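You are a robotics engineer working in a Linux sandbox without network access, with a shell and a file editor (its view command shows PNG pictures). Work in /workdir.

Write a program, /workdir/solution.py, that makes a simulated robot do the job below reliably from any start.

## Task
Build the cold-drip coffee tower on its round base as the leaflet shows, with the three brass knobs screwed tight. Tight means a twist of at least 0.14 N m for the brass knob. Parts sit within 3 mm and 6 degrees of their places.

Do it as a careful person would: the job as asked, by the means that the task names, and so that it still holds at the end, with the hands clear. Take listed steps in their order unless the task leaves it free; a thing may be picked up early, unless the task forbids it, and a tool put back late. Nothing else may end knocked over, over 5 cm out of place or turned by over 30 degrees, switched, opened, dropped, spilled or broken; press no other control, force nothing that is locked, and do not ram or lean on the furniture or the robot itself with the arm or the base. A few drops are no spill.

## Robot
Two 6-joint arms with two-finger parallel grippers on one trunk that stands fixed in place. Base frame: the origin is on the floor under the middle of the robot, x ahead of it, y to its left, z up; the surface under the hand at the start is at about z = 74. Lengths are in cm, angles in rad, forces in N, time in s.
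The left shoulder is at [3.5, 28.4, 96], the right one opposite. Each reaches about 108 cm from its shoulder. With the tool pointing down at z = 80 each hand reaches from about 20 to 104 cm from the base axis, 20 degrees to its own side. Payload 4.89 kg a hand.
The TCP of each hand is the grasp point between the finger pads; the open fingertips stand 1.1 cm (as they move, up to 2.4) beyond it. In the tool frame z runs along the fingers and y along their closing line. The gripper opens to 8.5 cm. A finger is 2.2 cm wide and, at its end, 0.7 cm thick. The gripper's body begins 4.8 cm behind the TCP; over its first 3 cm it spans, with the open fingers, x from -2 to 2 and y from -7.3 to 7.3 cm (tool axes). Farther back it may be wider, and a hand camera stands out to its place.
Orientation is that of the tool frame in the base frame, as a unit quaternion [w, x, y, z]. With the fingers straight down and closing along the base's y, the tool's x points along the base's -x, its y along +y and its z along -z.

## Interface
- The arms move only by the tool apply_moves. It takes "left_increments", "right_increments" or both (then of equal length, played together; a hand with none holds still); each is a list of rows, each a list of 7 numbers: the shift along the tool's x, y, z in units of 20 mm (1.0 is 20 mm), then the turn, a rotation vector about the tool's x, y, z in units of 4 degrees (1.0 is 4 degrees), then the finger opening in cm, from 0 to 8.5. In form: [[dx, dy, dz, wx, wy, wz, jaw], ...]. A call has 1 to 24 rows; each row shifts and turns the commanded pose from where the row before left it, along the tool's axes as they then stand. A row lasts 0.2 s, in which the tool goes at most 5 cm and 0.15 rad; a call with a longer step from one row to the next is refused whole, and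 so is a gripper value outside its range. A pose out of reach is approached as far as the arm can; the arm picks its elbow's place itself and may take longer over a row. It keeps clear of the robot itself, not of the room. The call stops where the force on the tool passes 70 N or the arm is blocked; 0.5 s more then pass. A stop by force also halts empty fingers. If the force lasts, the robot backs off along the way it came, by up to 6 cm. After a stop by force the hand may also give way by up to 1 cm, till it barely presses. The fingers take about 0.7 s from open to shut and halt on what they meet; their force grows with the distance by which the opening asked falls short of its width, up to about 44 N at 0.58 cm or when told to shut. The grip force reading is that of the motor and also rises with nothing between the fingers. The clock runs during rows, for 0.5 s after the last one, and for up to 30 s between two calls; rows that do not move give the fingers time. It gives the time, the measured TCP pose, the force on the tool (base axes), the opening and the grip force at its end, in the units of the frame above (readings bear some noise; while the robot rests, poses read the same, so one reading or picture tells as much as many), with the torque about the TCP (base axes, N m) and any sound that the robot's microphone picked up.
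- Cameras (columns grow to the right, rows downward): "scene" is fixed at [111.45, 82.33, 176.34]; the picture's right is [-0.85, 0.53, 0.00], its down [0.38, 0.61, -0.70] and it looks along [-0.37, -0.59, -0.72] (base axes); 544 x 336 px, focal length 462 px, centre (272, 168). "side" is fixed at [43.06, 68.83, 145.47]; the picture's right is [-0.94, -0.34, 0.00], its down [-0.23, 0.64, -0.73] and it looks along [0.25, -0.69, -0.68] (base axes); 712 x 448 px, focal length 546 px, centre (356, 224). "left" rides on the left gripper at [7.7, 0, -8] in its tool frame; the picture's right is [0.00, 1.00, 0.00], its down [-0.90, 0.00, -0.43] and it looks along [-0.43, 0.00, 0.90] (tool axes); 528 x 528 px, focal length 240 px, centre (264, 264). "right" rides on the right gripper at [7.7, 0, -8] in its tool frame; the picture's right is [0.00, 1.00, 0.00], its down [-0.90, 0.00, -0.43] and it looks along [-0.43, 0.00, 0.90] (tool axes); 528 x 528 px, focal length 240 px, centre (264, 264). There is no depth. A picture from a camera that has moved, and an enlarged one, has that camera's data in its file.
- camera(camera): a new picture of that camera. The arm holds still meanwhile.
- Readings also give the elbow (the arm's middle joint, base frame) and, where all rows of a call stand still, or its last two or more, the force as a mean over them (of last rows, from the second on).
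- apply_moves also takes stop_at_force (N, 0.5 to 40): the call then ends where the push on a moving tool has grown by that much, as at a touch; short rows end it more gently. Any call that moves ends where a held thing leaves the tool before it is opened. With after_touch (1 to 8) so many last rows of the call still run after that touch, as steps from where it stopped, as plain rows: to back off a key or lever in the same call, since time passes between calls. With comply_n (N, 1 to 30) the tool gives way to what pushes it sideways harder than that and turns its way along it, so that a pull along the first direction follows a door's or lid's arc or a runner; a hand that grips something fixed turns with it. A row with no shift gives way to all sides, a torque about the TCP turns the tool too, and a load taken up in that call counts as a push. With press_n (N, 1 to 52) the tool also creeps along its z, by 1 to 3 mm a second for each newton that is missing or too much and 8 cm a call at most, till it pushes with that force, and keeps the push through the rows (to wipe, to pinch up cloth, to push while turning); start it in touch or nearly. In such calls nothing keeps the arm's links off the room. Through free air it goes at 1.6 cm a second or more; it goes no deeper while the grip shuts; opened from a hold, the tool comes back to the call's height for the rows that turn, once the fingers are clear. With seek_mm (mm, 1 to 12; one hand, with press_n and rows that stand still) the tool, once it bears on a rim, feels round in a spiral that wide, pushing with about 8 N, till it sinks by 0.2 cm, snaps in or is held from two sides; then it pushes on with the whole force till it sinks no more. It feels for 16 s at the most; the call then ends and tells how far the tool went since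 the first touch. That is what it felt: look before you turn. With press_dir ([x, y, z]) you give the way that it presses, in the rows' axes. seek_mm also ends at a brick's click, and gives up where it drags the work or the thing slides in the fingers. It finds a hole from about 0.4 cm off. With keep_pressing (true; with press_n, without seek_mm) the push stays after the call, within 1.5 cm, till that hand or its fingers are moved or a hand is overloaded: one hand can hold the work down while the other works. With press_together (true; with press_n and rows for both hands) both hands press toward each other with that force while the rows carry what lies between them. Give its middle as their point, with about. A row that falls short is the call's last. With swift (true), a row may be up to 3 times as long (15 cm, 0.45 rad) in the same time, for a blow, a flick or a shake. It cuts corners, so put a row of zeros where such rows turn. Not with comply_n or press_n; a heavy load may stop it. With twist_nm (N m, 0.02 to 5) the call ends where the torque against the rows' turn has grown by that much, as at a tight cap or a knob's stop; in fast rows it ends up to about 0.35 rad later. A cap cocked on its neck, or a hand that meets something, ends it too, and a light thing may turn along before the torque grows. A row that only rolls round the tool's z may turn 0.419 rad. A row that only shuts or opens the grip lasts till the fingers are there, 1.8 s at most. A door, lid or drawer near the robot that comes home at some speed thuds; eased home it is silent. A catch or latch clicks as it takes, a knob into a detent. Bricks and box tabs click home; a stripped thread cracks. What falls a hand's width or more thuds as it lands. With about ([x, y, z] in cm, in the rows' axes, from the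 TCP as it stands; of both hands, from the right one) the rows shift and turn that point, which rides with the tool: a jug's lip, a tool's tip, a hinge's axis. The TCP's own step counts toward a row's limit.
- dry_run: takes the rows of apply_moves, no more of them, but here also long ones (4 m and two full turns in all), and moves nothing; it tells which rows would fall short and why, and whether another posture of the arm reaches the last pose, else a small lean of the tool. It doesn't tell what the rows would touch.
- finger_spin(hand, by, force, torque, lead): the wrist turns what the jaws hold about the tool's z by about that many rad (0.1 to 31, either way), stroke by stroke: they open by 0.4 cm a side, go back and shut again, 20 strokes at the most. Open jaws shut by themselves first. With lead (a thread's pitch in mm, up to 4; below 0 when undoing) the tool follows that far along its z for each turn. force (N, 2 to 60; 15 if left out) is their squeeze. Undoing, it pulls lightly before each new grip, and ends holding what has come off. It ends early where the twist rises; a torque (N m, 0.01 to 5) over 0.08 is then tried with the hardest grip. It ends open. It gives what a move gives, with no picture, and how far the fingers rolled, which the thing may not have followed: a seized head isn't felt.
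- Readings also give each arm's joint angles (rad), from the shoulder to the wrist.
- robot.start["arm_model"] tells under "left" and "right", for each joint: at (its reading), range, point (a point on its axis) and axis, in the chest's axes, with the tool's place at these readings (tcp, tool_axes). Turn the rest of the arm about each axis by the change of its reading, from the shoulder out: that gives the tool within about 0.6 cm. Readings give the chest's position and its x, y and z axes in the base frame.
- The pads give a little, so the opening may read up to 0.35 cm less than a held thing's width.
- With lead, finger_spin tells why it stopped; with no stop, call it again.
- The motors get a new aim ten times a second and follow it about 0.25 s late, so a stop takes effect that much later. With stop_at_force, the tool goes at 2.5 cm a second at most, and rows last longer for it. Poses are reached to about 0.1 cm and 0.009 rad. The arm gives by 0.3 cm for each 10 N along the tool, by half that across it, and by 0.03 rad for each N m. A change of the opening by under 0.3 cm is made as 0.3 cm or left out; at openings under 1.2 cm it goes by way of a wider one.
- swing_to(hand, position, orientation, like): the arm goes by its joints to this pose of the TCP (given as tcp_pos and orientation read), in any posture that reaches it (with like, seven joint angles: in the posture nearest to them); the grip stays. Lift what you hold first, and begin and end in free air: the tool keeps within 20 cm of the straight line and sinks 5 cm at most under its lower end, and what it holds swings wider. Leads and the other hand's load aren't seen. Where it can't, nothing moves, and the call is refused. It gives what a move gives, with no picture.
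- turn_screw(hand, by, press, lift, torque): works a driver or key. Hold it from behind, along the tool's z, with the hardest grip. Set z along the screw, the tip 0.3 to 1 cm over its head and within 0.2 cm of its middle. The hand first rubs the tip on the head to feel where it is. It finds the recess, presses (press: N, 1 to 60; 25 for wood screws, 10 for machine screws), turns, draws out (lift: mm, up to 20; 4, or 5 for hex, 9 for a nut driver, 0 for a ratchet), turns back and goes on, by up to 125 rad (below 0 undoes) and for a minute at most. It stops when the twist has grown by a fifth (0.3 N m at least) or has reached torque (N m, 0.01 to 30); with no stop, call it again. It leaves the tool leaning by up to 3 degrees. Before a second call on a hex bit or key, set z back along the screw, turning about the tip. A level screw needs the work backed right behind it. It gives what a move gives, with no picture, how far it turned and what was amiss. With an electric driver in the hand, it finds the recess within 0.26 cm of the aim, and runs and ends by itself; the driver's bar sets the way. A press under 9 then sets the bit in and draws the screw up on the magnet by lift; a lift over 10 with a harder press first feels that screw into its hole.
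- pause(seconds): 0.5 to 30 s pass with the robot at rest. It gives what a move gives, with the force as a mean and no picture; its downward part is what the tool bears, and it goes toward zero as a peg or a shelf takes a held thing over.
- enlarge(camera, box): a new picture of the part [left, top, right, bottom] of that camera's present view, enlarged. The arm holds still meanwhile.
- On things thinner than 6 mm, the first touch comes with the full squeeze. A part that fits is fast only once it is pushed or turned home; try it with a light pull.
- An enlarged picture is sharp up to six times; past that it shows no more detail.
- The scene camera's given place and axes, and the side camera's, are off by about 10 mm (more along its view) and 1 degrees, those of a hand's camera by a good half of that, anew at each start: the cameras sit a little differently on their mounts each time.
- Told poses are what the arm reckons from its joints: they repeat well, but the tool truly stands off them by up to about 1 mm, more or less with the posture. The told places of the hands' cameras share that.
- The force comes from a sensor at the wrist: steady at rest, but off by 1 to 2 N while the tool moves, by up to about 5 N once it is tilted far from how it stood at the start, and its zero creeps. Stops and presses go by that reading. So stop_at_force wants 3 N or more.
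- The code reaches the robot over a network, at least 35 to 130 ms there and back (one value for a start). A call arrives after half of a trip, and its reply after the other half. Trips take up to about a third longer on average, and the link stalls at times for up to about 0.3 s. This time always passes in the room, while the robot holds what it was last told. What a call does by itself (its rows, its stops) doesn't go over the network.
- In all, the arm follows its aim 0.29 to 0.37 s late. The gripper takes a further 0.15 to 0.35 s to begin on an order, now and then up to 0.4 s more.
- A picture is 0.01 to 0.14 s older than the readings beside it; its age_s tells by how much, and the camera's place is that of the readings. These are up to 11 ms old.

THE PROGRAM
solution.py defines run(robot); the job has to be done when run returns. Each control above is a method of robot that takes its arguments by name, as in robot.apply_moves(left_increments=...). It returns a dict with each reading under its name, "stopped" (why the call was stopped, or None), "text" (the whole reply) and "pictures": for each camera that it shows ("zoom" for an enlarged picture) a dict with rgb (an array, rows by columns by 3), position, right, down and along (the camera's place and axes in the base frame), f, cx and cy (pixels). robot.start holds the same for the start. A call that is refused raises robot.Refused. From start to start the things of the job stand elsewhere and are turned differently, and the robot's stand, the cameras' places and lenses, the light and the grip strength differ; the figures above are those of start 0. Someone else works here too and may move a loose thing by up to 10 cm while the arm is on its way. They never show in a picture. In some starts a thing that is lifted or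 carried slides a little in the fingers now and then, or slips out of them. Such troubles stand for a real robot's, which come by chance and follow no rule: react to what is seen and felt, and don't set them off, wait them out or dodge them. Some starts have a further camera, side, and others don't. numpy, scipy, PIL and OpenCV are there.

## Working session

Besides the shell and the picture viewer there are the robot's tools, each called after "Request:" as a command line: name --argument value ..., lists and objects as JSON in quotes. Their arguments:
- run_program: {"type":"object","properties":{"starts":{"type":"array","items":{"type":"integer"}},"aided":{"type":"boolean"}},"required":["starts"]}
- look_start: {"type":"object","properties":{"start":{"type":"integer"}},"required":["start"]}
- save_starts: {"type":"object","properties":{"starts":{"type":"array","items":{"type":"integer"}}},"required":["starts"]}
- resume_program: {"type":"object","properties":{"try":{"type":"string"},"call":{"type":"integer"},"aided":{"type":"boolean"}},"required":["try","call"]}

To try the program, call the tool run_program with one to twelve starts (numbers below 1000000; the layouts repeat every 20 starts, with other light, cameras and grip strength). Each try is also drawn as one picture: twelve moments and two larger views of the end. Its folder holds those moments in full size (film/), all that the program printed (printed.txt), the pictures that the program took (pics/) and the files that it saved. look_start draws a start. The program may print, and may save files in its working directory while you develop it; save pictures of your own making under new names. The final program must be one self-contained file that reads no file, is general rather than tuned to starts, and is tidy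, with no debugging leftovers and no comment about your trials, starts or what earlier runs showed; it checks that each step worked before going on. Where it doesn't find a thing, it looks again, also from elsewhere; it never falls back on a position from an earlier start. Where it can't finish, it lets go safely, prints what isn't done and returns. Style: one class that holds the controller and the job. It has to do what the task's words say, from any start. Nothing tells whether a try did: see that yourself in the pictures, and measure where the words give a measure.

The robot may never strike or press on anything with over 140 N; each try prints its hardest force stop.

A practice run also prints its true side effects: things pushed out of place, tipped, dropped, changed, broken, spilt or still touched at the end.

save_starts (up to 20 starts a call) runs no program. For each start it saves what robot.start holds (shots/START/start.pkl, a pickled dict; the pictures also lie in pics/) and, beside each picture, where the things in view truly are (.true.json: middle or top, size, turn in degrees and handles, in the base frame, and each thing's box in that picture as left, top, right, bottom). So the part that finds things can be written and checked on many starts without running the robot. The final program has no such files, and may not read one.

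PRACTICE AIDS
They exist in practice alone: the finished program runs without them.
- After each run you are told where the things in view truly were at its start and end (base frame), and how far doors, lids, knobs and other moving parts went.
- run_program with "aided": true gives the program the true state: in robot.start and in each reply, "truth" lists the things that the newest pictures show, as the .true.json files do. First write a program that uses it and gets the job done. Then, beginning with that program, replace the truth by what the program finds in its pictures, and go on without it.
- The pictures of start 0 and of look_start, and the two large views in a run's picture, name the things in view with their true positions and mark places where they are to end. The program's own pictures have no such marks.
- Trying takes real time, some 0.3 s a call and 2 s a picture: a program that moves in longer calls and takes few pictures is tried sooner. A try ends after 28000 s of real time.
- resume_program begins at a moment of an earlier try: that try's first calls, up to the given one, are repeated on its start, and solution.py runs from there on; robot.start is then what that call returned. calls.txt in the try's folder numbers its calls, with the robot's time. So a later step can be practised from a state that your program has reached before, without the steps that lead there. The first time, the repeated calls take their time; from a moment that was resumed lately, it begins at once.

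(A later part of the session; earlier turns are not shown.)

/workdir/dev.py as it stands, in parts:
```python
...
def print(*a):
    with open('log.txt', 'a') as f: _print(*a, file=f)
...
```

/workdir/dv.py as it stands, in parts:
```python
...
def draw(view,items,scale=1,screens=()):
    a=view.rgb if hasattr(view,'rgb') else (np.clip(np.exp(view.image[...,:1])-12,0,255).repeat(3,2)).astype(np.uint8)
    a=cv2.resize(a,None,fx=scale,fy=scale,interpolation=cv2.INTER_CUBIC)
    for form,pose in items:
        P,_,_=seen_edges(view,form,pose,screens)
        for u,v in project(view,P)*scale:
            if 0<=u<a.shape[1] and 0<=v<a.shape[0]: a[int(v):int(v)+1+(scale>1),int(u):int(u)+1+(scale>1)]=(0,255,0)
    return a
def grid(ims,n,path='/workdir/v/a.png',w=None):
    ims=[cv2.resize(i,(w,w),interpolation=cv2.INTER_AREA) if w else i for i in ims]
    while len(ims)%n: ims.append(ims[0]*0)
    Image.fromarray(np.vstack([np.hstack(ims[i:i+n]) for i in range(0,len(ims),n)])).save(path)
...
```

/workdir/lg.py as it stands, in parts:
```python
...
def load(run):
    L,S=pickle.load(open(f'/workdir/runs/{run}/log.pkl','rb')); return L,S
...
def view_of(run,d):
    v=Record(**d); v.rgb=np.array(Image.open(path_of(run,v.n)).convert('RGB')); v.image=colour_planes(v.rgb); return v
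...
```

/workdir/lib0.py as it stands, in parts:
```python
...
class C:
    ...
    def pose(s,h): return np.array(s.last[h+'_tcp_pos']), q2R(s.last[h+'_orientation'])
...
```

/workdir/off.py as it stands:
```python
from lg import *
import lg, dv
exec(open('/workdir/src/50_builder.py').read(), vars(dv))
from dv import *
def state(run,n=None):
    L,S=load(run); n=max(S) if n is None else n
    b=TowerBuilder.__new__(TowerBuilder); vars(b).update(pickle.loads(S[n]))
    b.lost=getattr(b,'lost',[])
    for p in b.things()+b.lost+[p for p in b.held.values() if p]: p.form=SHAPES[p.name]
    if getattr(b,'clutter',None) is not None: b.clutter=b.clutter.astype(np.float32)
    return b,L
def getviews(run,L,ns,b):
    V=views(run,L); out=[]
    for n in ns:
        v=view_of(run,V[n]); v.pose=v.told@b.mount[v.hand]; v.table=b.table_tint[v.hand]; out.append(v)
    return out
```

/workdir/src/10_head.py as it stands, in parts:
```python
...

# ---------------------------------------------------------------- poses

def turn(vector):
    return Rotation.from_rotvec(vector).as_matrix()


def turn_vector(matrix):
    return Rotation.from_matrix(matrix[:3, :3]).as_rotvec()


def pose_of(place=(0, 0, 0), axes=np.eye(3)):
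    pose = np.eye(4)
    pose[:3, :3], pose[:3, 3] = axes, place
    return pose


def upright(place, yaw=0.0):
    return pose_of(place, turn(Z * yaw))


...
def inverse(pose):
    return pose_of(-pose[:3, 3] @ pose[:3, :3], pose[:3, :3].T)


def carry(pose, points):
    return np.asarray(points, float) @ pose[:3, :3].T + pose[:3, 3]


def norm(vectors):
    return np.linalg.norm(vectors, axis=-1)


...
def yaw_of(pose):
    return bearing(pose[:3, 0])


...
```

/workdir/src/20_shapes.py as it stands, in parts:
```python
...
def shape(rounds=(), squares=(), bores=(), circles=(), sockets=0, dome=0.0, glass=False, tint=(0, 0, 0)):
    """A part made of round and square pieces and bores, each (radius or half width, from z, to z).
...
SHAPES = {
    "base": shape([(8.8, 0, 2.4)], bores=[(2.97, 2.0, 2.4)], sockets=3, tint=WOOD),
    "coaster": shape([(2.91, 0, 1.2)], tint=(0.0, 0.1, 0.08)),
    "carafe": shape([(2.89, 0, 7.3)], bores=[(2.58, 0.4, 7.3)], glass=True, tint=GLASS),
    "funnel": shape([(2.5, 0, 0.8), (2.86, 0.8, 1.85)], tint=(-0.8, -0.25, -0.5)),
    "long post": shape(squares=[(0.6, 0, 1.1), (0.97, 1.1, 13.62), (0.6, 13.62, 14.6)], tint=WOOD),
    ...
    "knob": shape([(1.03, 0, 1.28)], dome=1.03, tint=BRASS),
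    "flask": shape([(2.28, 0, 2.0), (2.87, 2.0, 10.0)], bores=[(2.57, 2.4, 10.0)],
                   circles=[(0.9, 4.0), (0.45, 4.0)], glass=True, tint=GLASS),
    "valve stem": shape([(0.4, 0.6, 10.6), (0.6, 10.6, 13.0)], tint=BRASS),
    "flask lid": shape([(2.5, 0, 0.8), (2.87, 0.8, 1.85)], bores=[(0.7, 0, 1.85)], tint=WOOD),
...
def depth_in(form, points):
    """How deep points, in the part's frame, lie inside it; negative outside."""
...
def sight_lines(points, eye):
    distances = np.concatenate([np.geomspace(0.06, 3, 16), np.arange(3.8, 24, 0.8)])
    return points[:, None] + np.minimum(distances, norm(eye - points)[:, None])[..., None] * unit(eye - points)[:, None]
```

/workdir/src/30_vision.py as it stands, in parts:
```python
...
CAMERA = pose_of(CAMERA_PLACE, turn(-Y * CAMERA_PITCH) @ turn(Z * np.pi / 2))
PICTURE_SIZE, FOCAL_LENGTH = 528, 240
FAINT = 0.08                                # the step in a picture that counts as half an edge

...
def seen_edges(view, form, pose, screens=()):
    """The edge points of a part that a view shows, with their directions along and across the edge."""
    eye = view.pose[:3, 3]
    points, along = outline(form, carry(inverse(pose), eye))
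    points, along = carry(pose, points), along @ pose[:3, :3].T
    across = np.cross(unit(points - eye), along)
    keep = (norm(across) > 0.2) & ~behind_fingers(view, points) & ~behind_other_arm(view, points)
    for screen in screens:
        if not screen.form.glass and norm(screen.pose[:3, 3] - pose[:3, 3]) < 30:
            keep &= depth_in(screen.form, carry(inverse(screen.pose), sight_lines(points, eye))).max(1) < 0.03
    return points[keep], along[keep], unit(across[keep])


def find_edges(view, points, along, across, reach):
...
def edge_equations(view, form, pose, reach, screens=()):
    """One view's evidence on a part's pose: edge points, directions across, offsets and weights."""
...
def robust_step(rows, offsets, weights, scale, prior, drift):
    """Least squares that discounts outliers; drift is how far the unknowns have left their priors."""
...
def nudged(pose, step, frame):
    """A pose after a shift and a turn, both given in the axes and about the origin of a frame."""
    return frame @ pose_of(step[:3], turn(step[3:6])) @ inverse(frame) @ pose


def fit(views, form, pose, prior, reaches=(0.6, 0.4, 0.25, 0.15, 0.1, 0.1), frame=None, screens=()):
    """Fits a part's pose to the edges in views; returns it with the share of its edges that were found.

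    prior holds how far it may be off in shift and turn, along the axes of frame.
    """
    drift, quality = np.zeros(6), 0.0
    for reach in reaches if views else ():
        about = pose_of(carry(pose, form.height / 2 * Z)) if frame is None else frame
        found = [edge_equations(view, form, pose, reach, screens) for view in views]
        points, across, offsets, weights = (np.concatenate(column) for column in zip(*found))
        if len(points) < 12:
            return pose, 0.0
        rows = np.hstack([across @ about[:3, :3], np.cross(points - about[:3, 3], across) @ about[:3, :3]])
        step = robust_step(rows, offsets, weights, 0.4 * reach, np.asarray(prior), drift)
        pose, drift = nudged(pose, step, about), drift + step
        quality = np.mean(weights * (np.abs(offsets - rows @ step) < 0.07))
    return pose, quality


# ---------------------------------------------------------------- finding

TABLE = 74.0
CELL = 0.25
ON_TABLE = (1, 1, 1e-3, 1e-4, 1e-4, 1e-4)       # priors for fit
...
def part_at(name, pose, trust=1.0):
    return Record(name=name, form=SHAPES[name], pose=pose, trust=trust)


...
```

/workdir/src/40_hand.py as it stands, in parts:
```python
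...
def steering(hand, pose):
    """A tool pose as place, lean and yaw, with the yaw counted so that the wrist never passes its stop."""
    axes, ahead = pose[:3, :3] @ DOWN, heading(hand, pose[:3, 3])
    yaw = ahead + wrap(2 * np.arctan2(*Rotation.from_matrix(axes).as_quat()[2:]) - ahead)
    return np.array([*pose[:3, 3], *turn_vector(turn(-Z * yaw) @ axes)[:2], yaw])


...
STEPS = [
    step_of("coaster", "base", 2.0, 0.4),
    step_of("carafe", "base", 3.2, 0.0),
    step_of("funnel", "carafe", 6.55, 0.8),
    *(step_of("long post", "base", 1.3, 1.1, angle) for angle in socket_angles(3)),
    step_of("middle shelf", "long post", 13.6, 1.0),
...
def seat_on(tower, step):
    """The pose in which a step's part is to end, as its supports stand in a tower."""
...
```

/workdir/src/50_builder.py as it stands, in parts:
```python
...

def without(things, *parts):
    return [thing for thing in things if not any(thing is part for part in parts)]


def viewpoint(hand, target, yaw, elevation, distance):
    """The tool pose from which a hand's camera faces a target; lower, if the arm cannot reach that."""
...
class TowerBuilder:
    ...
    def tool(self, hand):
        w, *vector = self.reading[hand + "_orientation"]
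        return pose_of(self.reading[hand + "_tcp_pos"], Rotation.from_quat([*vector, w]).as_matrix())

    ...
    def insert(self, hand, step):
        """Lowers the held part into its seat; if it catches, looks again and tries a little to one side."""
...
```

View /workdir/v/a.png

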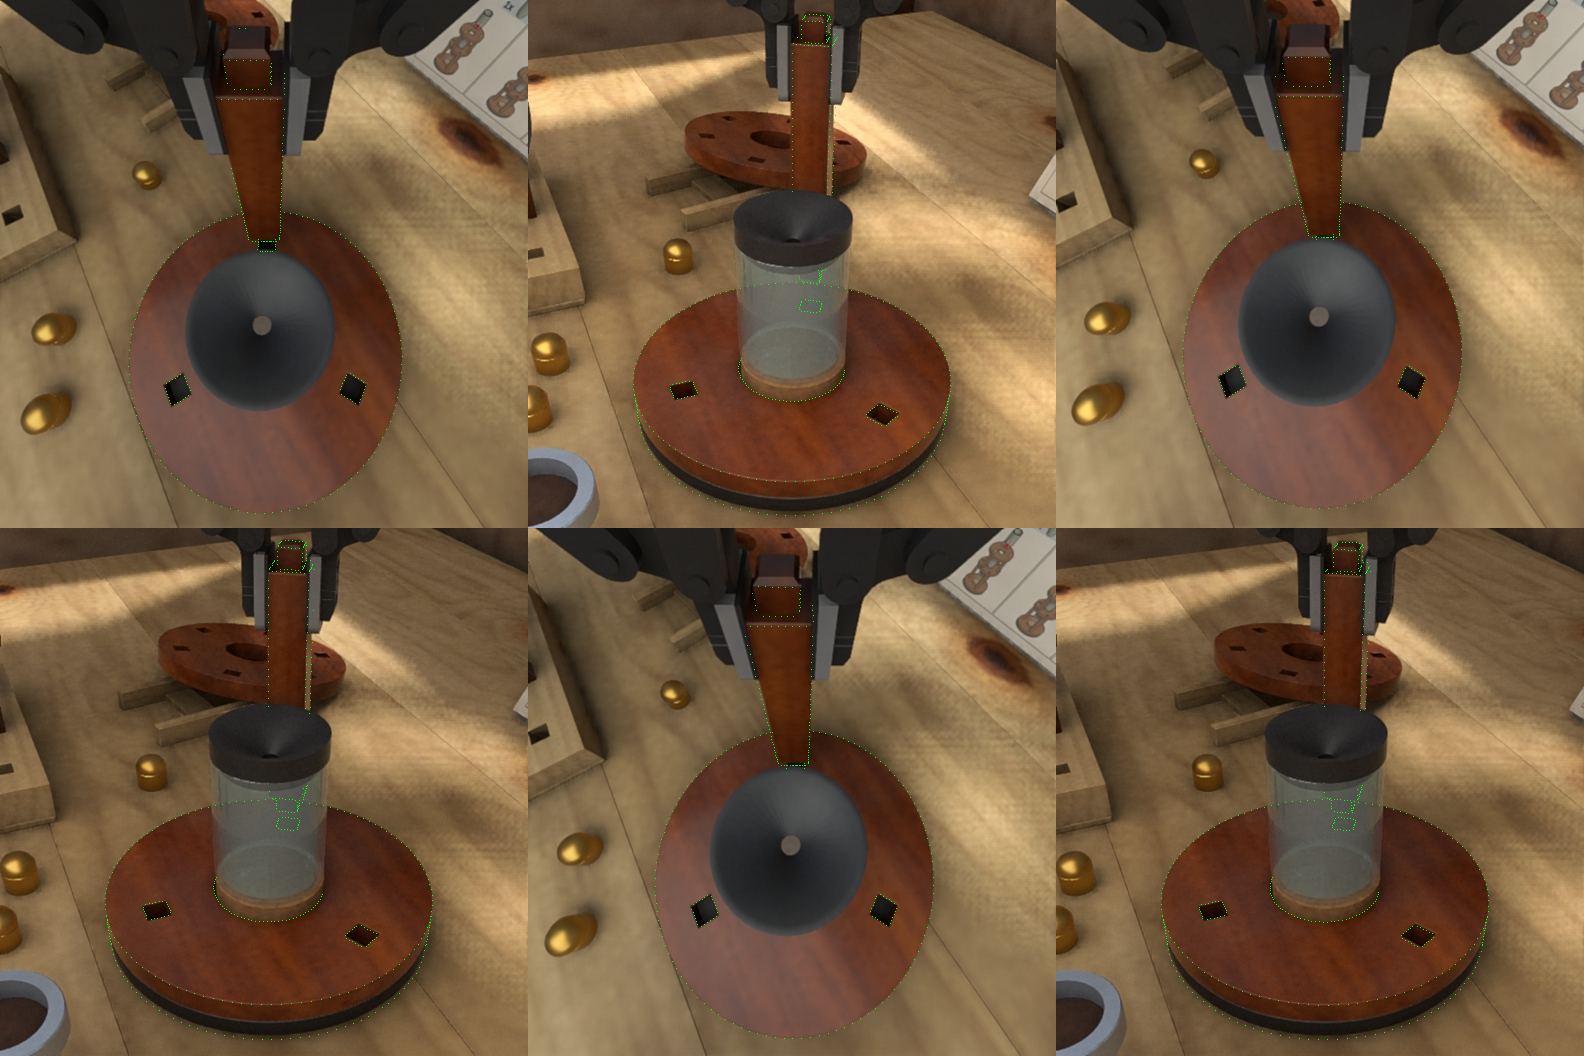

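```bash
cd /workdir && python3 - <<'E'
s=open('src/30_vision.py').read()
s=s.replace('''    for screen in screens:
        if not screen.form.glass and norm(screen.pose[:3, 3] - pose[:3, 3]) < 30:
            keep &= depth_in(screen.form, carry(inverse(screen.pose), sight_lines(points, eye))).max(1) < 0.03
''','''    for screen in screens:
        if norm(screen.pose[:3, 3] - pose[:3, 3]) < 30:
            lines = carry(inverse(screen.pose), sight_lines(points[keep], eye))
            within_glass = screen.form.glass & (norm(lines[:, 0, :2]) < screen.form.radius)
            keep[keep] = within_glass | (depth_in(screen.form, lines).max(1) < 0.03)
''')
s=s.replace('''def fit(views, form''','''def motion_rows(points, across, frame):
    """How far edge points move across their edges for a small shift and turn in a frame."""
    return np.hstack([across @ frame[:3, :3], np.cross(points - frame[:3, 3], across) @ frame[:3, :3]])


def fit(views, form''')
s=s.replace('''        rows = np.hstack([across @ about[:3, :3], np.cross(points - about[:3, 3], across) @ about[:3, :3]])
''','''        rows = motion_rows(points, across, about)
''')
s=s.replace('''

# ---------------------------------------------------------------- finding
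''','''

def fit_jointly(own, side, parts, priors, frames, screens, reaches=(0.4, 0.3, 0.2, 0.15, 0.1, 0.1)):
    """Fits parts to two views at once, and with them how the side view's arm is off from the other.

    Each part has a prior along the axes of its frame. Its pose and trust are updated.
    """
    priors, frames = np.concatenate([*priors, ARM_TO_ARM]), [*frames, pose_of(own.tool[:3, 3])]
    drift = np.zeros(len(priors))
    for reach in reaches:
        found = []
        for (index, part), view in product(enumerate(parts), (own, side)):
            points, across, offsets, weights = edge_equations(view, part.form, part.pose, reach, without(screens, part))
            rows = np.zeros((len(points), len(frames), 6))
            rows[:, index] = motion_rows(points, across, frames[index])
            rows[:, -1] = -motion_rows(points, across, frames[-1]) * (view is side)
            found.append((rows.reshape(-1, len(priors)), offsets, weights, np.full(len(points), index)))
        rows, offsets, weights, owners = (np.concatenate(column) for column in zip(*found))
        step = robust_step(rows, offsets, weights, 0.4 * reach, priors, drift)
        for thing, frame, nudge in zip([*parts, side], frames, step.reshape(-1, 6)):
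            thing.pose = nudged(thing.pose, nudge, frame)
        drift += step
    matched = weights * (np.abs(offsets - rows @ step) < 0.07)
    for index, part in enumerate(parts):
        part.trust = matched[owners == index].sum() / max(np.sum(owners == index), 12)


# ---------------------------------------------------------------- finding
''')
s=s.replace('''FAINT = 0.08 ''','''ARM_TO_ARM = (0.15,) * 3 + (0.005,) * 3     # how far the two arms' reckonings may disagree
FAINT = 0.08 ''')
open('src/30_vision.py','w').write(s)
s=open('src/50_builder.py').read()
w='''def without(things, *parts):
    return [thing for thing in things if not any(thing is part for part in parts)]


'''
s=s.replace(w,'')
open('src/50_builder.py','w').write(s)
s=open('src/10_head.py').read()
s=s.replace('''

# ---------------------------------------------------------------- poses
''','\n\n'+w[:-1]+'''
# ---------------------------------------------------------------- poses
''')
open('src/10_head.py','w').write(s)
s=open('src/20_shapes.py').read()
s=s.replace('''"flask": shape([(2.28, 0, 2.0), (2.87, 2.0, 10.0)], bores=[(2.57, 2.4, 10.0)],
                   circles=[(0.9, 4.0), (0.45, 4.0)]''','''"flask": shape([(2.3, 0, 2.1), (2.89, 2.1, 10.0)], bores=[(2.57, 2.4, 10.0)],
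                   circles=[(0.89, 3.97), (0.44, 3.97)]''')
s=s.replace('shape([(0.4, 0.6, 10.6), (0.6, 10.6, 13.0)]','shape([(0.38, 0.3, 10.5), (0.58, 10.5, 13.0)]')
open('src/20_shapes.py','w').write(s)
E
cat > j1.py <<'E'
from off import *
import sys
from multiprocessing import Pool
def job(a):
    run,i=a
    L,S=load(run); e=L[i]; b,_=state(run)
    own,side=getviews(run,L,[v['n'] for v in e[1]],b)
    tower=[part_at(*t) for t in e[8]]; name=e[2]
    step=STEPS[len(tower)-1]
    part=part_at(name,e[3].copy()); sup=[t for t in tower if t.name==step.support]
    old=e[4][0][:3,3]-seat_on(tower,step)[:3,3]
    pr=(0.3,0.07,0.2,0.02 if part.form.sockets else .005,0.03,0.03 if part.form.sockets else 0.005)
    s0=side.pose.copy()
    fit_jointly(own,side,[part,*sup],[pr]+[(0.3,0.3,0.1,.005,.005,.02)]*len(sup),[e[7]]+[s.pose@pose_of(s.form.height*Z) for s in sup],tower+[part])
    new=part.pose[:3,3]-seat_on(tower,step)[:3,3]
    # outcome
    out=''
    for f in L[i+1:]:
        if f[0]=='view': break
        if f[0]=='call' and 'stop_at_force' in f[3]:
            h=own.hand; z=f[4][h+'_tcp_pos'][2]-own.tool[2,3]+new[2]; out='-> over %.2f %s'%(z,'JAM' if z>(.9 if name=='knob' else .35) else '')
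    d=inverse(e[7])@part.pose@inverse(e[3])@e[7]
    return '%s %-13s #%d q%.2f/%.2f new-old%s inhand%s r%s w%s %s'%(run[-3:],name,own.n,part.trust,np.mean([s.trust for s in sup]),(new-old)*10,d[:3,3]*10,np.degrees(turn_vector(d)),np.degrees(turn_vector(side.pose@inverse(s0))),out)
np.set_printoptions(precision=1,suppress=True)
jobs=[]
for run in sys.argv[1].split(','):
    L,S=load(run)
    for i,e in enumerate(L):
        if e[0]=='fit' and len(e[1])==2 and e[7] is not None:
            nxt=[f for f in L[i+1:i+4] if f[0]=='call' and 'stop_at_force' in f[3]]
            if nxt: jobs.append((run,i))
with Pool(4) as p:
    for r in p.imap(job,jobs): print(r)
E
nproc; export OMP_NUM_THREADS=1; time python3 j1.py 015_start291,015_start293
```

```text
2
291 coaster       #54 q0.89/0.86 new-old[ 0.1 -0.   0. ] inhand[0.5 0.  0. ] r[ 0. -0. -0.] w[-0.   0.1 -0. ] -> over 0.09 
291 carafe        #75 q0.66/0.89 new-old[-0.3 -0.1  0. ] inhand[0.1 0.2 0.1] r[-0.   0.1  0. ] w[-0.1  0.1 -0. ] -> over 0.08 
291 funnel        #97 q0.79/0.79 new-old[-0.1 -0.1 -0.4] inhand[ 0.1 -0.1 -0.5] r[ 0.1  0.3 -0. ] w[0.1 0.2 0. ] -> over -0.01 
291 long post     #121 q0.74/0.83 new-old[ 0.1  0.3 -0.6] inhand[ 0.5 -0.2 -0.4] r[0.  0.2 0. ] w[-0.1  0.2 -0. ] -> over 1.07 JAM
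291 long post     #126 q0.70/0.82 new-old[ 0.2  0.2 -0.2] inhand[-0.4  0.1  0.4] r[-0.1  0.3  0. ] w[-0.1  0.1 -0. ] -> over 1.27 JAM
291 long post     #131 q0.72/0.83 new-old[ 0.1  0.1 -0.2] inhand[-0.3 -0.1  0.3] r[0.  0.5 0. ] w[-0.1  0.2 -0. ] -> over 1.29 JAM
291 long post     #137 q0.70/0.81 new-old[ 0.1  0.1 -0.1] inhand[-0.4  0.2  0.5] r[-0.   0.4  0. ] w[-0.1  0.2 -0. ] -> over 1.28 JAM
291 long post     #143 q0.66/0.83 new-old[ 0.1  0.  -0. ] inhand[ 0.1 -0.1  0.7] r[-0.   0.7  0. ] w[-0.1  0.1 -0. ] -> over 1.24 JAM
291 long post     #149 q0.66/0.82 new-old[ 0.2  0.  -0.1] inhand[-0.2  0.   0.4] r[-0.1  0.1  0. ] w[-0.1  0.1 -0. ] -> over 1.21 JAM
293 coaster       #46 q0.89/0.90 new-old[ 0.1  0.  -0.1] inhand[ 0.1  0.2 -0.1] r[-0.  -0.1 -0. ] w[-0.1  0.   0. ] -> over 0.07 
293 carafe        #68 q0.65/0.84 new-old[-0.  -0.1 -0. ] inhand[-0.2  0.2 -0.2] r[0.  0.1 0. ] w[-0.  -0.1  0. ] -> over 0.17 
293 funnel        #99 q0.76/0.73 new-old[-0.1 -0.1 -0.1] inhand[ 0.4 -0.  -0.3] r[-0.   0.1 -0. ] w[ 0.1  0.  -0. ] -> over 0.09 
293 long post     #122 q0.86/0.85 new-old[-0.3  0.2  0. ] inhand[ 0.2 -0.1 -0.4] r[ 0.  -0.1  0. ] w[-0.1  0.1 -0. ] -> over 0.10 
293 long post     #144 q0.85/0.88 new-old[ 0.  -0.2  0.5] inhand[ 0.1  0.1 -0.2] r[ 0.1  0.1 -0. ] w[-0.  -0.  -0.1] -> over 0.13 
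293 long post     #165 q0.89/0.82 new-old[ 0.2 -0.1  0.1] inhand[-0.7 -0.3  0.7] r[ 0.1 -0.1  0. ] w[-0.1  0.  -0. ] -> over 0.08 
293 middle shelf  #189 q0.97/0.86 new-old[-0.  -0.4  0.1] inhand[-0.3 -0.2  0.3] r[0.2 0.  0.1] w[-0.1  0.1 -0. ] -> over 0.07 
293 brew cylinder #211 q0.69/0.88 new-old[ 0.1 -0.   0. ] inhand[ 0.5 -0.1 -0.9] r[-0.  -0.1 -0. ] w[ 0.1 -0.   0. ] -> over 0.07 
293 basket        #233 q0.82/0.73 new-old[ 0.  -0.   0.1] inhand[ 0.  -0.1  0.1] r[-0.   0.1 -0. ] w[ 0. -0.  0.] -> over 0.02 
293 shower disk   #258 q0.86/0.80 new-old[-0.  -0.1 -0. ] inhand[ 0.1  0.3 -0.3] r[-0.   0.1 -0. ] w[ 0. -0. -0.] -> over 0.10 
293 short post    #281 q0.96/0.91 new-old[-0.3 -0.   0.2] inhand[ 0.5  0.1 -0.7] r[-0.1 -0.1 -0. ] w[-0.  0.  0.] -> over 0.05 
293 short post    #304 q0.88/0.90 new-old[ 0.1 -0.   0.4] inhand[-0.   0.3  0. ] r[ 0.1 -0.3  0. ] w[-0.1  0.   0.1] -> over 0.12 
293 short post    #326 q0.78/0.93 new-old[-0.1  0.1 -0.1] inhand[-0.2  0.2 -0.4] r[ 0.1 -0.8 -0. ] w[-0.1  0.  -0. ] -> over 0.05 
293 top shelf     #351 q0.95/0.76 new-old[-0.2  0.6  0.6] inhand[ 0.2  0.4 -0.9] r[-0.1 -0.1  0. ] w[ 0.1 -0.1  0. ] -> over 0.11 
293 knob          #374 q0.97/0.92 new-old[-0.1 -0.   0.1] inhand[ 0.3  0.2 -0.4] r[-0. -0.  0.] w[-0.1  0.   0.1] -> over 0.65 
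293 knob          #412 q0.96/0.94 new-old[ 0.   0.  -0.2] inhand[-0.5 -0.1 -0.1] r[ 0.  -0.2  0. ] w[-0.1  0.  -0. ] -> over 0.59 
293 knob          #451 q0.94/0.93 new-old[-0.1  0.1 -0. ] inhand[ 0.3 -0.1 -0.4] r[-0.  -0.1  0. ] w[-0.1  0.  -0.1] -> over 0.62 
293 flask         #505 q0.62/0.87 new-old[-0.1 -0.3  0.2] inhand[ 0.7  0.6 -1. ] r[ 0.  -0.2  0. ] w[-0.  -0.1  0. ] -> over 1.64 JAM
293 flask         #514 q0.62/0.87 new-old[-0.1  0.2 -0.8] inhand[ 0.1 -0.1  0.3] r[ 0.   0.1 -0. ] w[-0.  -0.1  0. ] -> over 1.69 JAM
293 flask         #519 q0.62/0.87 new-old[-0.1  0.1 -0.8] inhand[-0.2  0.1  0.5] r[-0.1  0.2 -0. ] w[-0.  -0.1  0. ] -> over -0.14 
293 valve stem    #540 q0.90/0.61 new-old[-0.3  0.2  2.8] inhand[-0.6  0.4 -1.8] r[-0.   0.6 -0. ] w[-0.1  0.1  0. ] -> over 4.71 JAM
293 valve stem    #544 q0.80/0.70 new-old[-0.4  0.3 -0.8] inhand[-0.2  0.2 -0. ] r[ 0.   0.3 -0. ] w[-0.   0.1  0. ] -> over -0.44 
293 flask lid     #568 q0.85/0.66 new-old[-0.2 -0.1  0.4] inhand[-0.5 -0.2 -0.1] r[-0.   0.5  0. ] w[-0.   0.1  0. ] -> over 0.75 JAM
293 flask lid     #578 q0.66/0.59 new-old[-1.2 -0.6  1.6] inhand[ 0.6  0.1 -1.1] r[-0.   0.7  0. ] w[-0.1  0.1 -0. ] -> over 0.75 JAM
293 flask lid     #588 q0.56/0.62 new-old[-1.3 -0.7  1.5] inhand[ 0.4  0.1 -1.2] r[-0.   0.3  0. ] w[-0.1  0.  -0. ] -> over 0.71 JAM
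293 flask lid     #599 q0.54/0.66 new-old[-1.1 -0.7  2.4] inhand[ 0.8  0.1 -1.5] r[ 0.  -0.7 -0. ] w[0.1 0.  0. ] -> over 4.35 JAM
293 flask lid     #609 q0.64/0.62 new-old[-0.7 -0.4  0.6] inhand[ 0.5 -0.1 -0.6] r[-0.   1.2  0. ] w[-0.  0.  0.] -> over 4.10 JAM
293 flask lid     #622 q0.82/0.60 new-old[-0.2 -0.1 -0.6] inhand[-0.2  0.2  1.4] r[-0.   1.3  0. ] w[-0.1  0.1 -0. ] -> over 0.60 JAM
real	0m15.784s
user	0m26.267s
sys	0m0.616s
```

```bash
cd /workdir && cat > /tmp/a.py <<'E'
import sys; sys.path.insert(0,'/workdir')
from off import *
run='015_start291'; L,S=load(run); b,_=state(run)
np.set_printoptions(precision=2,suppress=True)
for e in L:
    if e[0]=='fit' and e[2]=='long post' and len(e[1])==2:
        t=e[1][0]['tool']; p=e[4][0]; it=inverse(t)@p
        print(e[1][0]['n'],'tool',t[:3,3],np.degrees(steering('left',t)[3:]),'post',p[:3,3],np.degrees(turn_vector(p@upright(0*Z,-yaw_of(p))))[:2],'intool',it[:3,3],it[:3,2])
    if e[0]=='call' and e[1]>118 and 'stop_at_force' in e[3]: print('   ',e[4]['left_tcp_pos'],e[4]['left_ft_force'],e[4]['left_moment'],e[4]['text'][-200:].split('\n')[-1][:200])
print(seat_on(b.tower,STEPS[3])[:3,3])
ims=[]
for n in (121,122,149,150):
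    e=[e for e in L if e[0]=='fit' and e[2]=='long post' and any(v['n']==n for v in e[1])][0]
    v=view_of(run,[v for v in e[1] if v['n']==n][0])
    a=draw(v,[(SHAPES[e[2]],e[4][0])],3,[part_at(*t) for t in e[8]])[::-1,::-1]
    ims.append(a[:900,620:1070])
grid(ims,4)
E
python3 /tmp/a.py; ls runs/015_start291/pics | tail -5
```

```text
118 tool [71.59  5.41 91.54] [ 0.16  0.04 63.09] post [71.42  5.4  78.44] [0.16 0.05] intool [ 0.07  0.11 13.1 ] [ 0.  0. -1.]
121 tool [71.56  5.41 90.66] [-0.17  0.38 63.6 ] post [71.39  5.19 77.7 ] [-0.2  -0.23] intool [ 0.19  0.09 12.96] [ 0.01  0.   -1.  ]
    [71.58, 5.34, 89.39] [0.2, -1.5, 0.1] [-0.07, 0.09, 0.02] stopped in row 12 (left hand): the force on the tool changed by as much as was asked; the commanded pose now lies on the row's line, as far along as the tool got
126 tool [71.6   5.46 90.56] [ 0.16  0.04 63.09] post [71.36  5.32 77.61] [0.17 0.06] intool [ 0.23  0.12 12.95] [ 0.  0. -1.]
    [71.72, 5.46, 89.53] [0.7, -1.0, 0.0] [0.14, 0.11, 0.02] stopped in row 11 (left hand): the force on the tool changed by as much as was asked; the commanded pose now lies on the row's line, as far along as the tool got
131 tool [71.7   5.46 90.52] [ 0.26 -0.02 63.6 ] post [71.41  5.26 77.59] [-0.07  0.25] intool [ 0.31  0.11 12.93] [-0.  0. -1.]
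    [71.74, 5.51, 89.53] [0.8, -0.8, 0.1] [0.15, 0.12, 0.0] stopped in row 11 (left hand): the force on the tool changed by as much as was asked; the commanded pose now lies on the row's line, as far along as the tool got
137 tool [71.74  5.48 90.47] [ 0.26 -0.02 63.09] post [71.4   5.24 77.53] [-0.33  0.39] intool [ 0.37  0.14 12.94] [-0.01  0.   -1.  ]
    [71.71, 5.57, 89.53] [0.0, -0.1, 0.4] [0.0, -0.04, -0.01] stopped in row 11 (left hand): the force on the tool changed by as much as was asked; the commanded pose now lies on the row's line, as far along as the tool got
143 tool [71.68  5.59 90.51] [-0.18 -0.29 63.6 ] post [71.4   5.21 77.52] [-0.91  0.13] intool [ 0.53  0.12 12.98] [-0.02  0.   -1.  ]
    [71.57, 5.53, 89.52] [0.0, -0.3, 0.5] [0.06, 0.02, 0.02] stopped in row 12 (left hand): the force on the tool changed by as much as was asked; the commanded pose now lies on the row's line, as far along as the tool got
149 tool [71.59  5.54 90.6 ] [-0.01 -1.34 63.09] post [71.36  5.4  77.6 ] [ 0.13 -0.2 ] intool [ 0.53  0.15 13.  ] [-0.02  0.   -1.  ]
    [71.71, 5.38, 89.51] [0.3, -0.6, 0.3] [0.09, 0.07, 0.02] stopped in row 11 (left hand): the force on the tool changed by as much as was asked; the commanded pose now lies on the row's line, as far along as the tool got
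[71.41  5.3  75.29]
175_zoom.png
176_zoom.json
176_zoom.png
181_scene.json
181_scene.png
```

View /workdir/v/a.png

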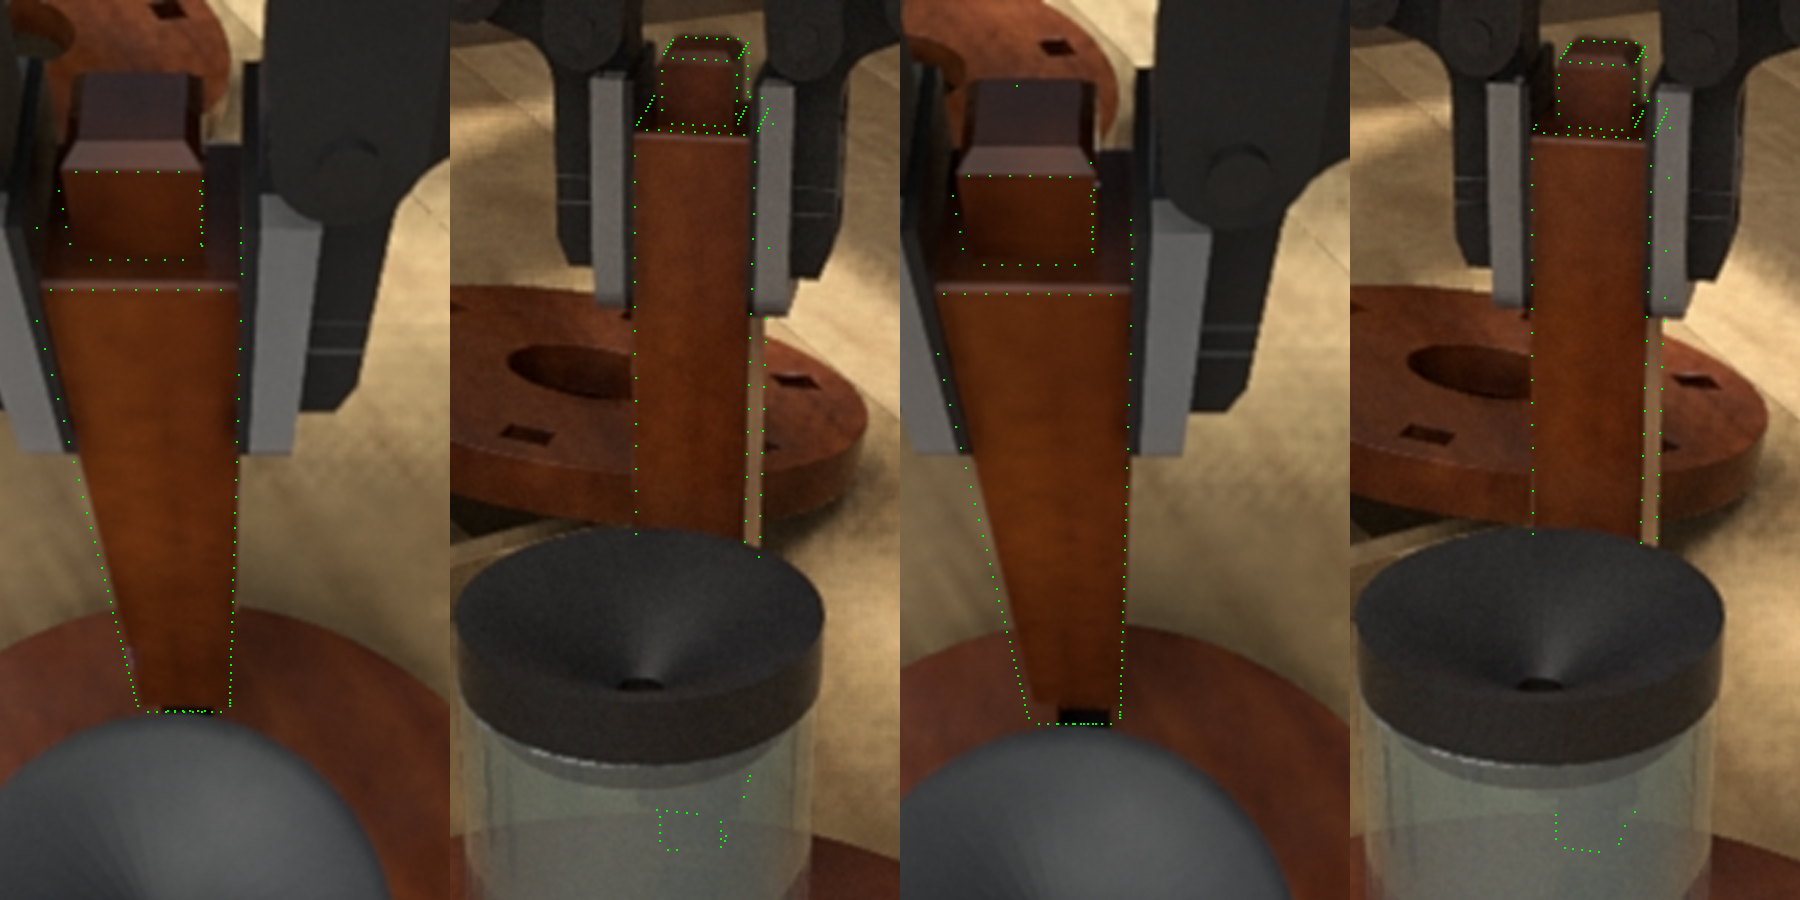

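```bash
cd /workdir && cat > /tmp/a.py <<'E'
import sys; sys.path.insert(0,'/workdir')
from off import *
run='015_start291'; L,S=load(run); b,_=state(run)
np.set_printoptions(precision=2,suppress=True)
def tool(r,h):
    q=r[h+'_orientation']; return pose_of(r[h+'_tcp_pos'],Rotation.from_quat([*q[1:],q[0]]).as_matrix())
aim=None;h='left'
for e in L:
    if e[0]=='call' and 107<=e[1]<=153 and 'left_increments' in e[3]:
        r=e[4]; t=tool(r,h)
        if aim is None: aim=t
        else:
            for row in e[3]['left_increments']: aim=aim@pose_of(np.array(row[:3])*2,turn(np.radians(row[3:6])*4))
        if r['stopped']: aim=t
        print(e[1],len(e[3]['left_increments']),'S' if r['stopped'] else ' ','miss',(t[:3,3]-aim[:3,3])*10,np.degrees(turn_vector(t@inverse(aim))),r['left_orientation'],r['left_joint angles'])
    if e[0]=='view' and 107<=e[1]['n']<=153 and e[1]['hand']=='left':
        d=inverse(e[1]['tool']@CAMERA)@e[1]['told']; print('      cam',d[:3,3]*10,np.degrees(turn_vector(d)))
E
python3 /tmp/a.py
```

```text
107 10   miss [0. 0. 0.] [0. 0. 0.] [-0.001, 0.666, 0.746, 0.0] [0.251, 0.223, 0.0, 1.831, 2.053, 1.573, -1.208]
      cam [ 0.88 -0.18  0.37] [ 0.   -0.02 -0.02]
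109 2   miss [-0.03 -0.1  -0.02] [ 0.16  0.01 -0.08] [-0.001, 0.663, 0.749, 0.001] [0.248, 0.23, 0.0, 1.826, 2.054, 1.571, -1.201]
110 13   miss [ 0.07 -0.2   0.18] [ 0.16  0.01 -0.08] [-0.001, 0.663, 0.749, 0.001] [0.248, 0.307, 0.0, 1.899, 2.206, 1.571, -1.201]
      cam [ 0.96 -0.47  0.57] [-0.09 -0.09 -0.09]
112 2   miss [ 0.09 -0.05  0.28] [ 0.16  0.01 -0.24] [-0.001, 0.663, 0.749, 0.001] [0.248, 0.307, 0.0, 1.899, 2.206, 1.571, -1.201]
113 1   miss [-0.01 -0.15  0.28] [ 0.16  0.01 -0.24] [-0.001, 0.663, 0.749, 0.001] [0.248, 0.307, 0.0, 1.899, 2.204, 1.571, -1.201]
114 3   miss [-0.21 -0.15  0.08] [ 0.08  0.09 -0.24] [-0.001, 0.663, 0.749, 0.0] [0.248, 0.251, 0.0, 1.852, 2.101, 1.571, -1.201]
115 24   miss [-0.36 -0.14 -0.14] [-0.08  0.24 -0.02] [-0.002, 0.153, 0.988, -0.001] [0.26, 0.166, 0.0, 1.152, 1.314, 1.571, -0.045]
116 24   miss [ 0.15 -0.38 -0.13] [ 0.04  0.16 -0.16] [-0.001, -0.523, 0.852, 0.001] [0.33, 0.651, 0.0, 1.211, 1.859, 1.573, 1.431]
117 3   miss [0.26 0.12 0.06] [ 0.04  0.16 -0.16] [-0.001, -0.523, 0.852, 0.001] [0.33, 0.689, 0.0, 1.22, 1.906, 1.573, 1.431]
      cam [ 0.6  -0.25  0.38] [-0.02  0.13  0.  ]
120 2   miss [ 0.1   0.55 -0.36] [-0.26  0.06  0.09] [-0.002, -0.527, 0.85, -0.003] [0.328, 0.693, 0.0, 1.237, 1.932, 1.564, 1.438]
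      cam [ 0.38 -0.21  0.24] [0.05 0.1  0.01]
123 2   miss [ 0.25 -0.25 -0.35] [ 0.09  0.03 -0.16] [-0.001, -0.523, 0.852, 0.002] [0.33, 0.698, 0.0, 1.23, 1.925, 1.573, 1.431]
124 20 S miss [0. 0. 0.] [0. 0. 0.] [-0.002, -0.523, 0.852, 0.0] [0.33, 0.709, 0.0, 1.246, 1.951, 1.567, 1.431]
125 2   miss [0.2 1.2 0. ] [ 0.16 -0.04 -0.  ] [-0.001, -0.523, 0.852, 0.001] [0.33, 0.696, 0.0, 1.234, 1.927, 1.573, 1.431]
      cam [ 0.6  -0.1   0.57] [-0.02  0.11 -0.01]
128 2   miss [0.4  0.73 0.19] [0.43 0.08 0.27] [-0.001, -0.527, 0.85, 0.002] [0.328, 0.698, 0.0, 1.23, 1.925, 1.573, 1.44]
129 20 S miss [0. 0. 0.] [0. 0. 0.] [0.0, -0.527, 0.85, 0.002] [0.328, 0.709, 0.0, 1.243, 1.948, 1.573, 1.44]
130 2   miss [-0.2   0.   -0.22] [-0.06  0.1   0.  ] [-0.001, -0.527, 0.85, 0.002] [0.328, 0.7, 0.0, 1.23, 1.927, 1.573, 1.44]
      cam [0.71 0.07 0.22] [ 0.03  0.01 -0.02]
133 2   miss [ 0.27 -0.38 -0.27] [-0.13  0.34 -0.21] [-0.001, -0.523, 0.852, 0.002] [0.328, 0.7, 0.0, 1.23, 1.927, 1.573, 1.431]
134 2   miss [ 0.47 -0.38 -0.37] [-0.13  0.34 -0.21] [-0.001, -0.523, 0.852, 0.002] [0.328, 0.702, 0.0, 1.227, 1.925, 1.573, 1.429]
135 20 S miss [0. 0. 0.] [0. 0. 0.] [0.0, -0.523, 0.852, 0.002] [0.328, 0.709, 0.0, 1.241, 1.948, 1.573, 1.429]
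136 2   miss [ 0.   -0.3  -0.54] [-0.06  0.1   0.  ] [-0.001, -0.523, 0.852, 0.002] [0.328, 0.7, 0.0, 1.23, 1.927, 1.573, 1.429]
      cam [0.96 0.14 0.26] [ 0.03  0.02 -0.04]
139 2   miss [ 0.67 -0.3  -0.02] [-0.35 -0.03  0.23] [0.003, -0.527, 0.85, 0.0] [0.33, 0.696, 0.0, 1.237, 1.937, 1.576, 1.44]
140 2   miss [ 0.57 -0.4  -0.32] [-0.35 -0.03  0.23] [0.003, -0.527, 0.85, 0.0] [0.328, 0.695, 0.0, 1.239, 1.939, 1.576, 1.438]
141 20 S miss [0. 0. 0.] [0. 0. 0.] [0.003, -0.527, 0.85, 0.0] [0.328, 0.703, 0.0, 1.253, 1.96, 1.576, 1.438]
142 2   miss [-0.3   0.2  -0.27] [ 0. -0.  0.] [0.003, -0.527, 0.85, 0.0] [0.328, 0.695, 0.0, 1.241, 1.941, 1.576, 1.438]
      cam [ 0.77 -0.1   0.4 ] [ 0.02  0.03 -0.04]
145 2   miss [ 0.1   0.28 -0.19] [ 0.1  -0.18 -0.22] [0.01, -0.523, 0.852, 0.006] [0.337, 0.698, 0.0, 1.234, 1.936, 1.595, 1.438]
146 2   miss [ 0.    0.08 -0.19] [ 0.1  -0.18 -0.22] [0.01, -0.523, 0.852, 0.006] [0.337, 0.696, 0.0, 1.237, 1.936, 1.595, 1.438]
147 20 S miss [0. 0. 0.] [0. 0. 0.] [0.011, -0.523, 0.852, 0.007] [0.337, 0.703, 0.0, 1.251, 1.96, 1.595, 1.438]
148 2   miss [0.2  0.1  0.16] [-0.16  0.04 -0.  ] [0.01, -0.523, 0.852, 0.006] [0.337, 0.695, 0.0, 1.239, 1.937, 1.595, 1.438]
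      cam [ 0.89 -0.42  0.33] [-0.05  0.06 -0.03]
151 2   miss [ 0.35 -0.19  0.14] [-0.02 -0.16 -0.2 ] [0.01, -0.523, 0.852, 0.006] [0.337, 0.698, 0.0, 1.234, 1.936, 1.595, 1.438]
152 2   miss [ 0.55  0.11 -0.06] [-0.02 -0.16 -0.2 ] [0.01, -0.523, 0.852, 0.006] [0.337, 0.7, 0.0, 1.232, 1.934, 1.595, 1.44]
153 20 S miss [0. 0. 0.] [0. 0. 0.] [0.01, -0.523, 0.852, 0.006] [0.339, 0.709, 0.0, 1.244, 1.957, 1.595, 1.44]
```

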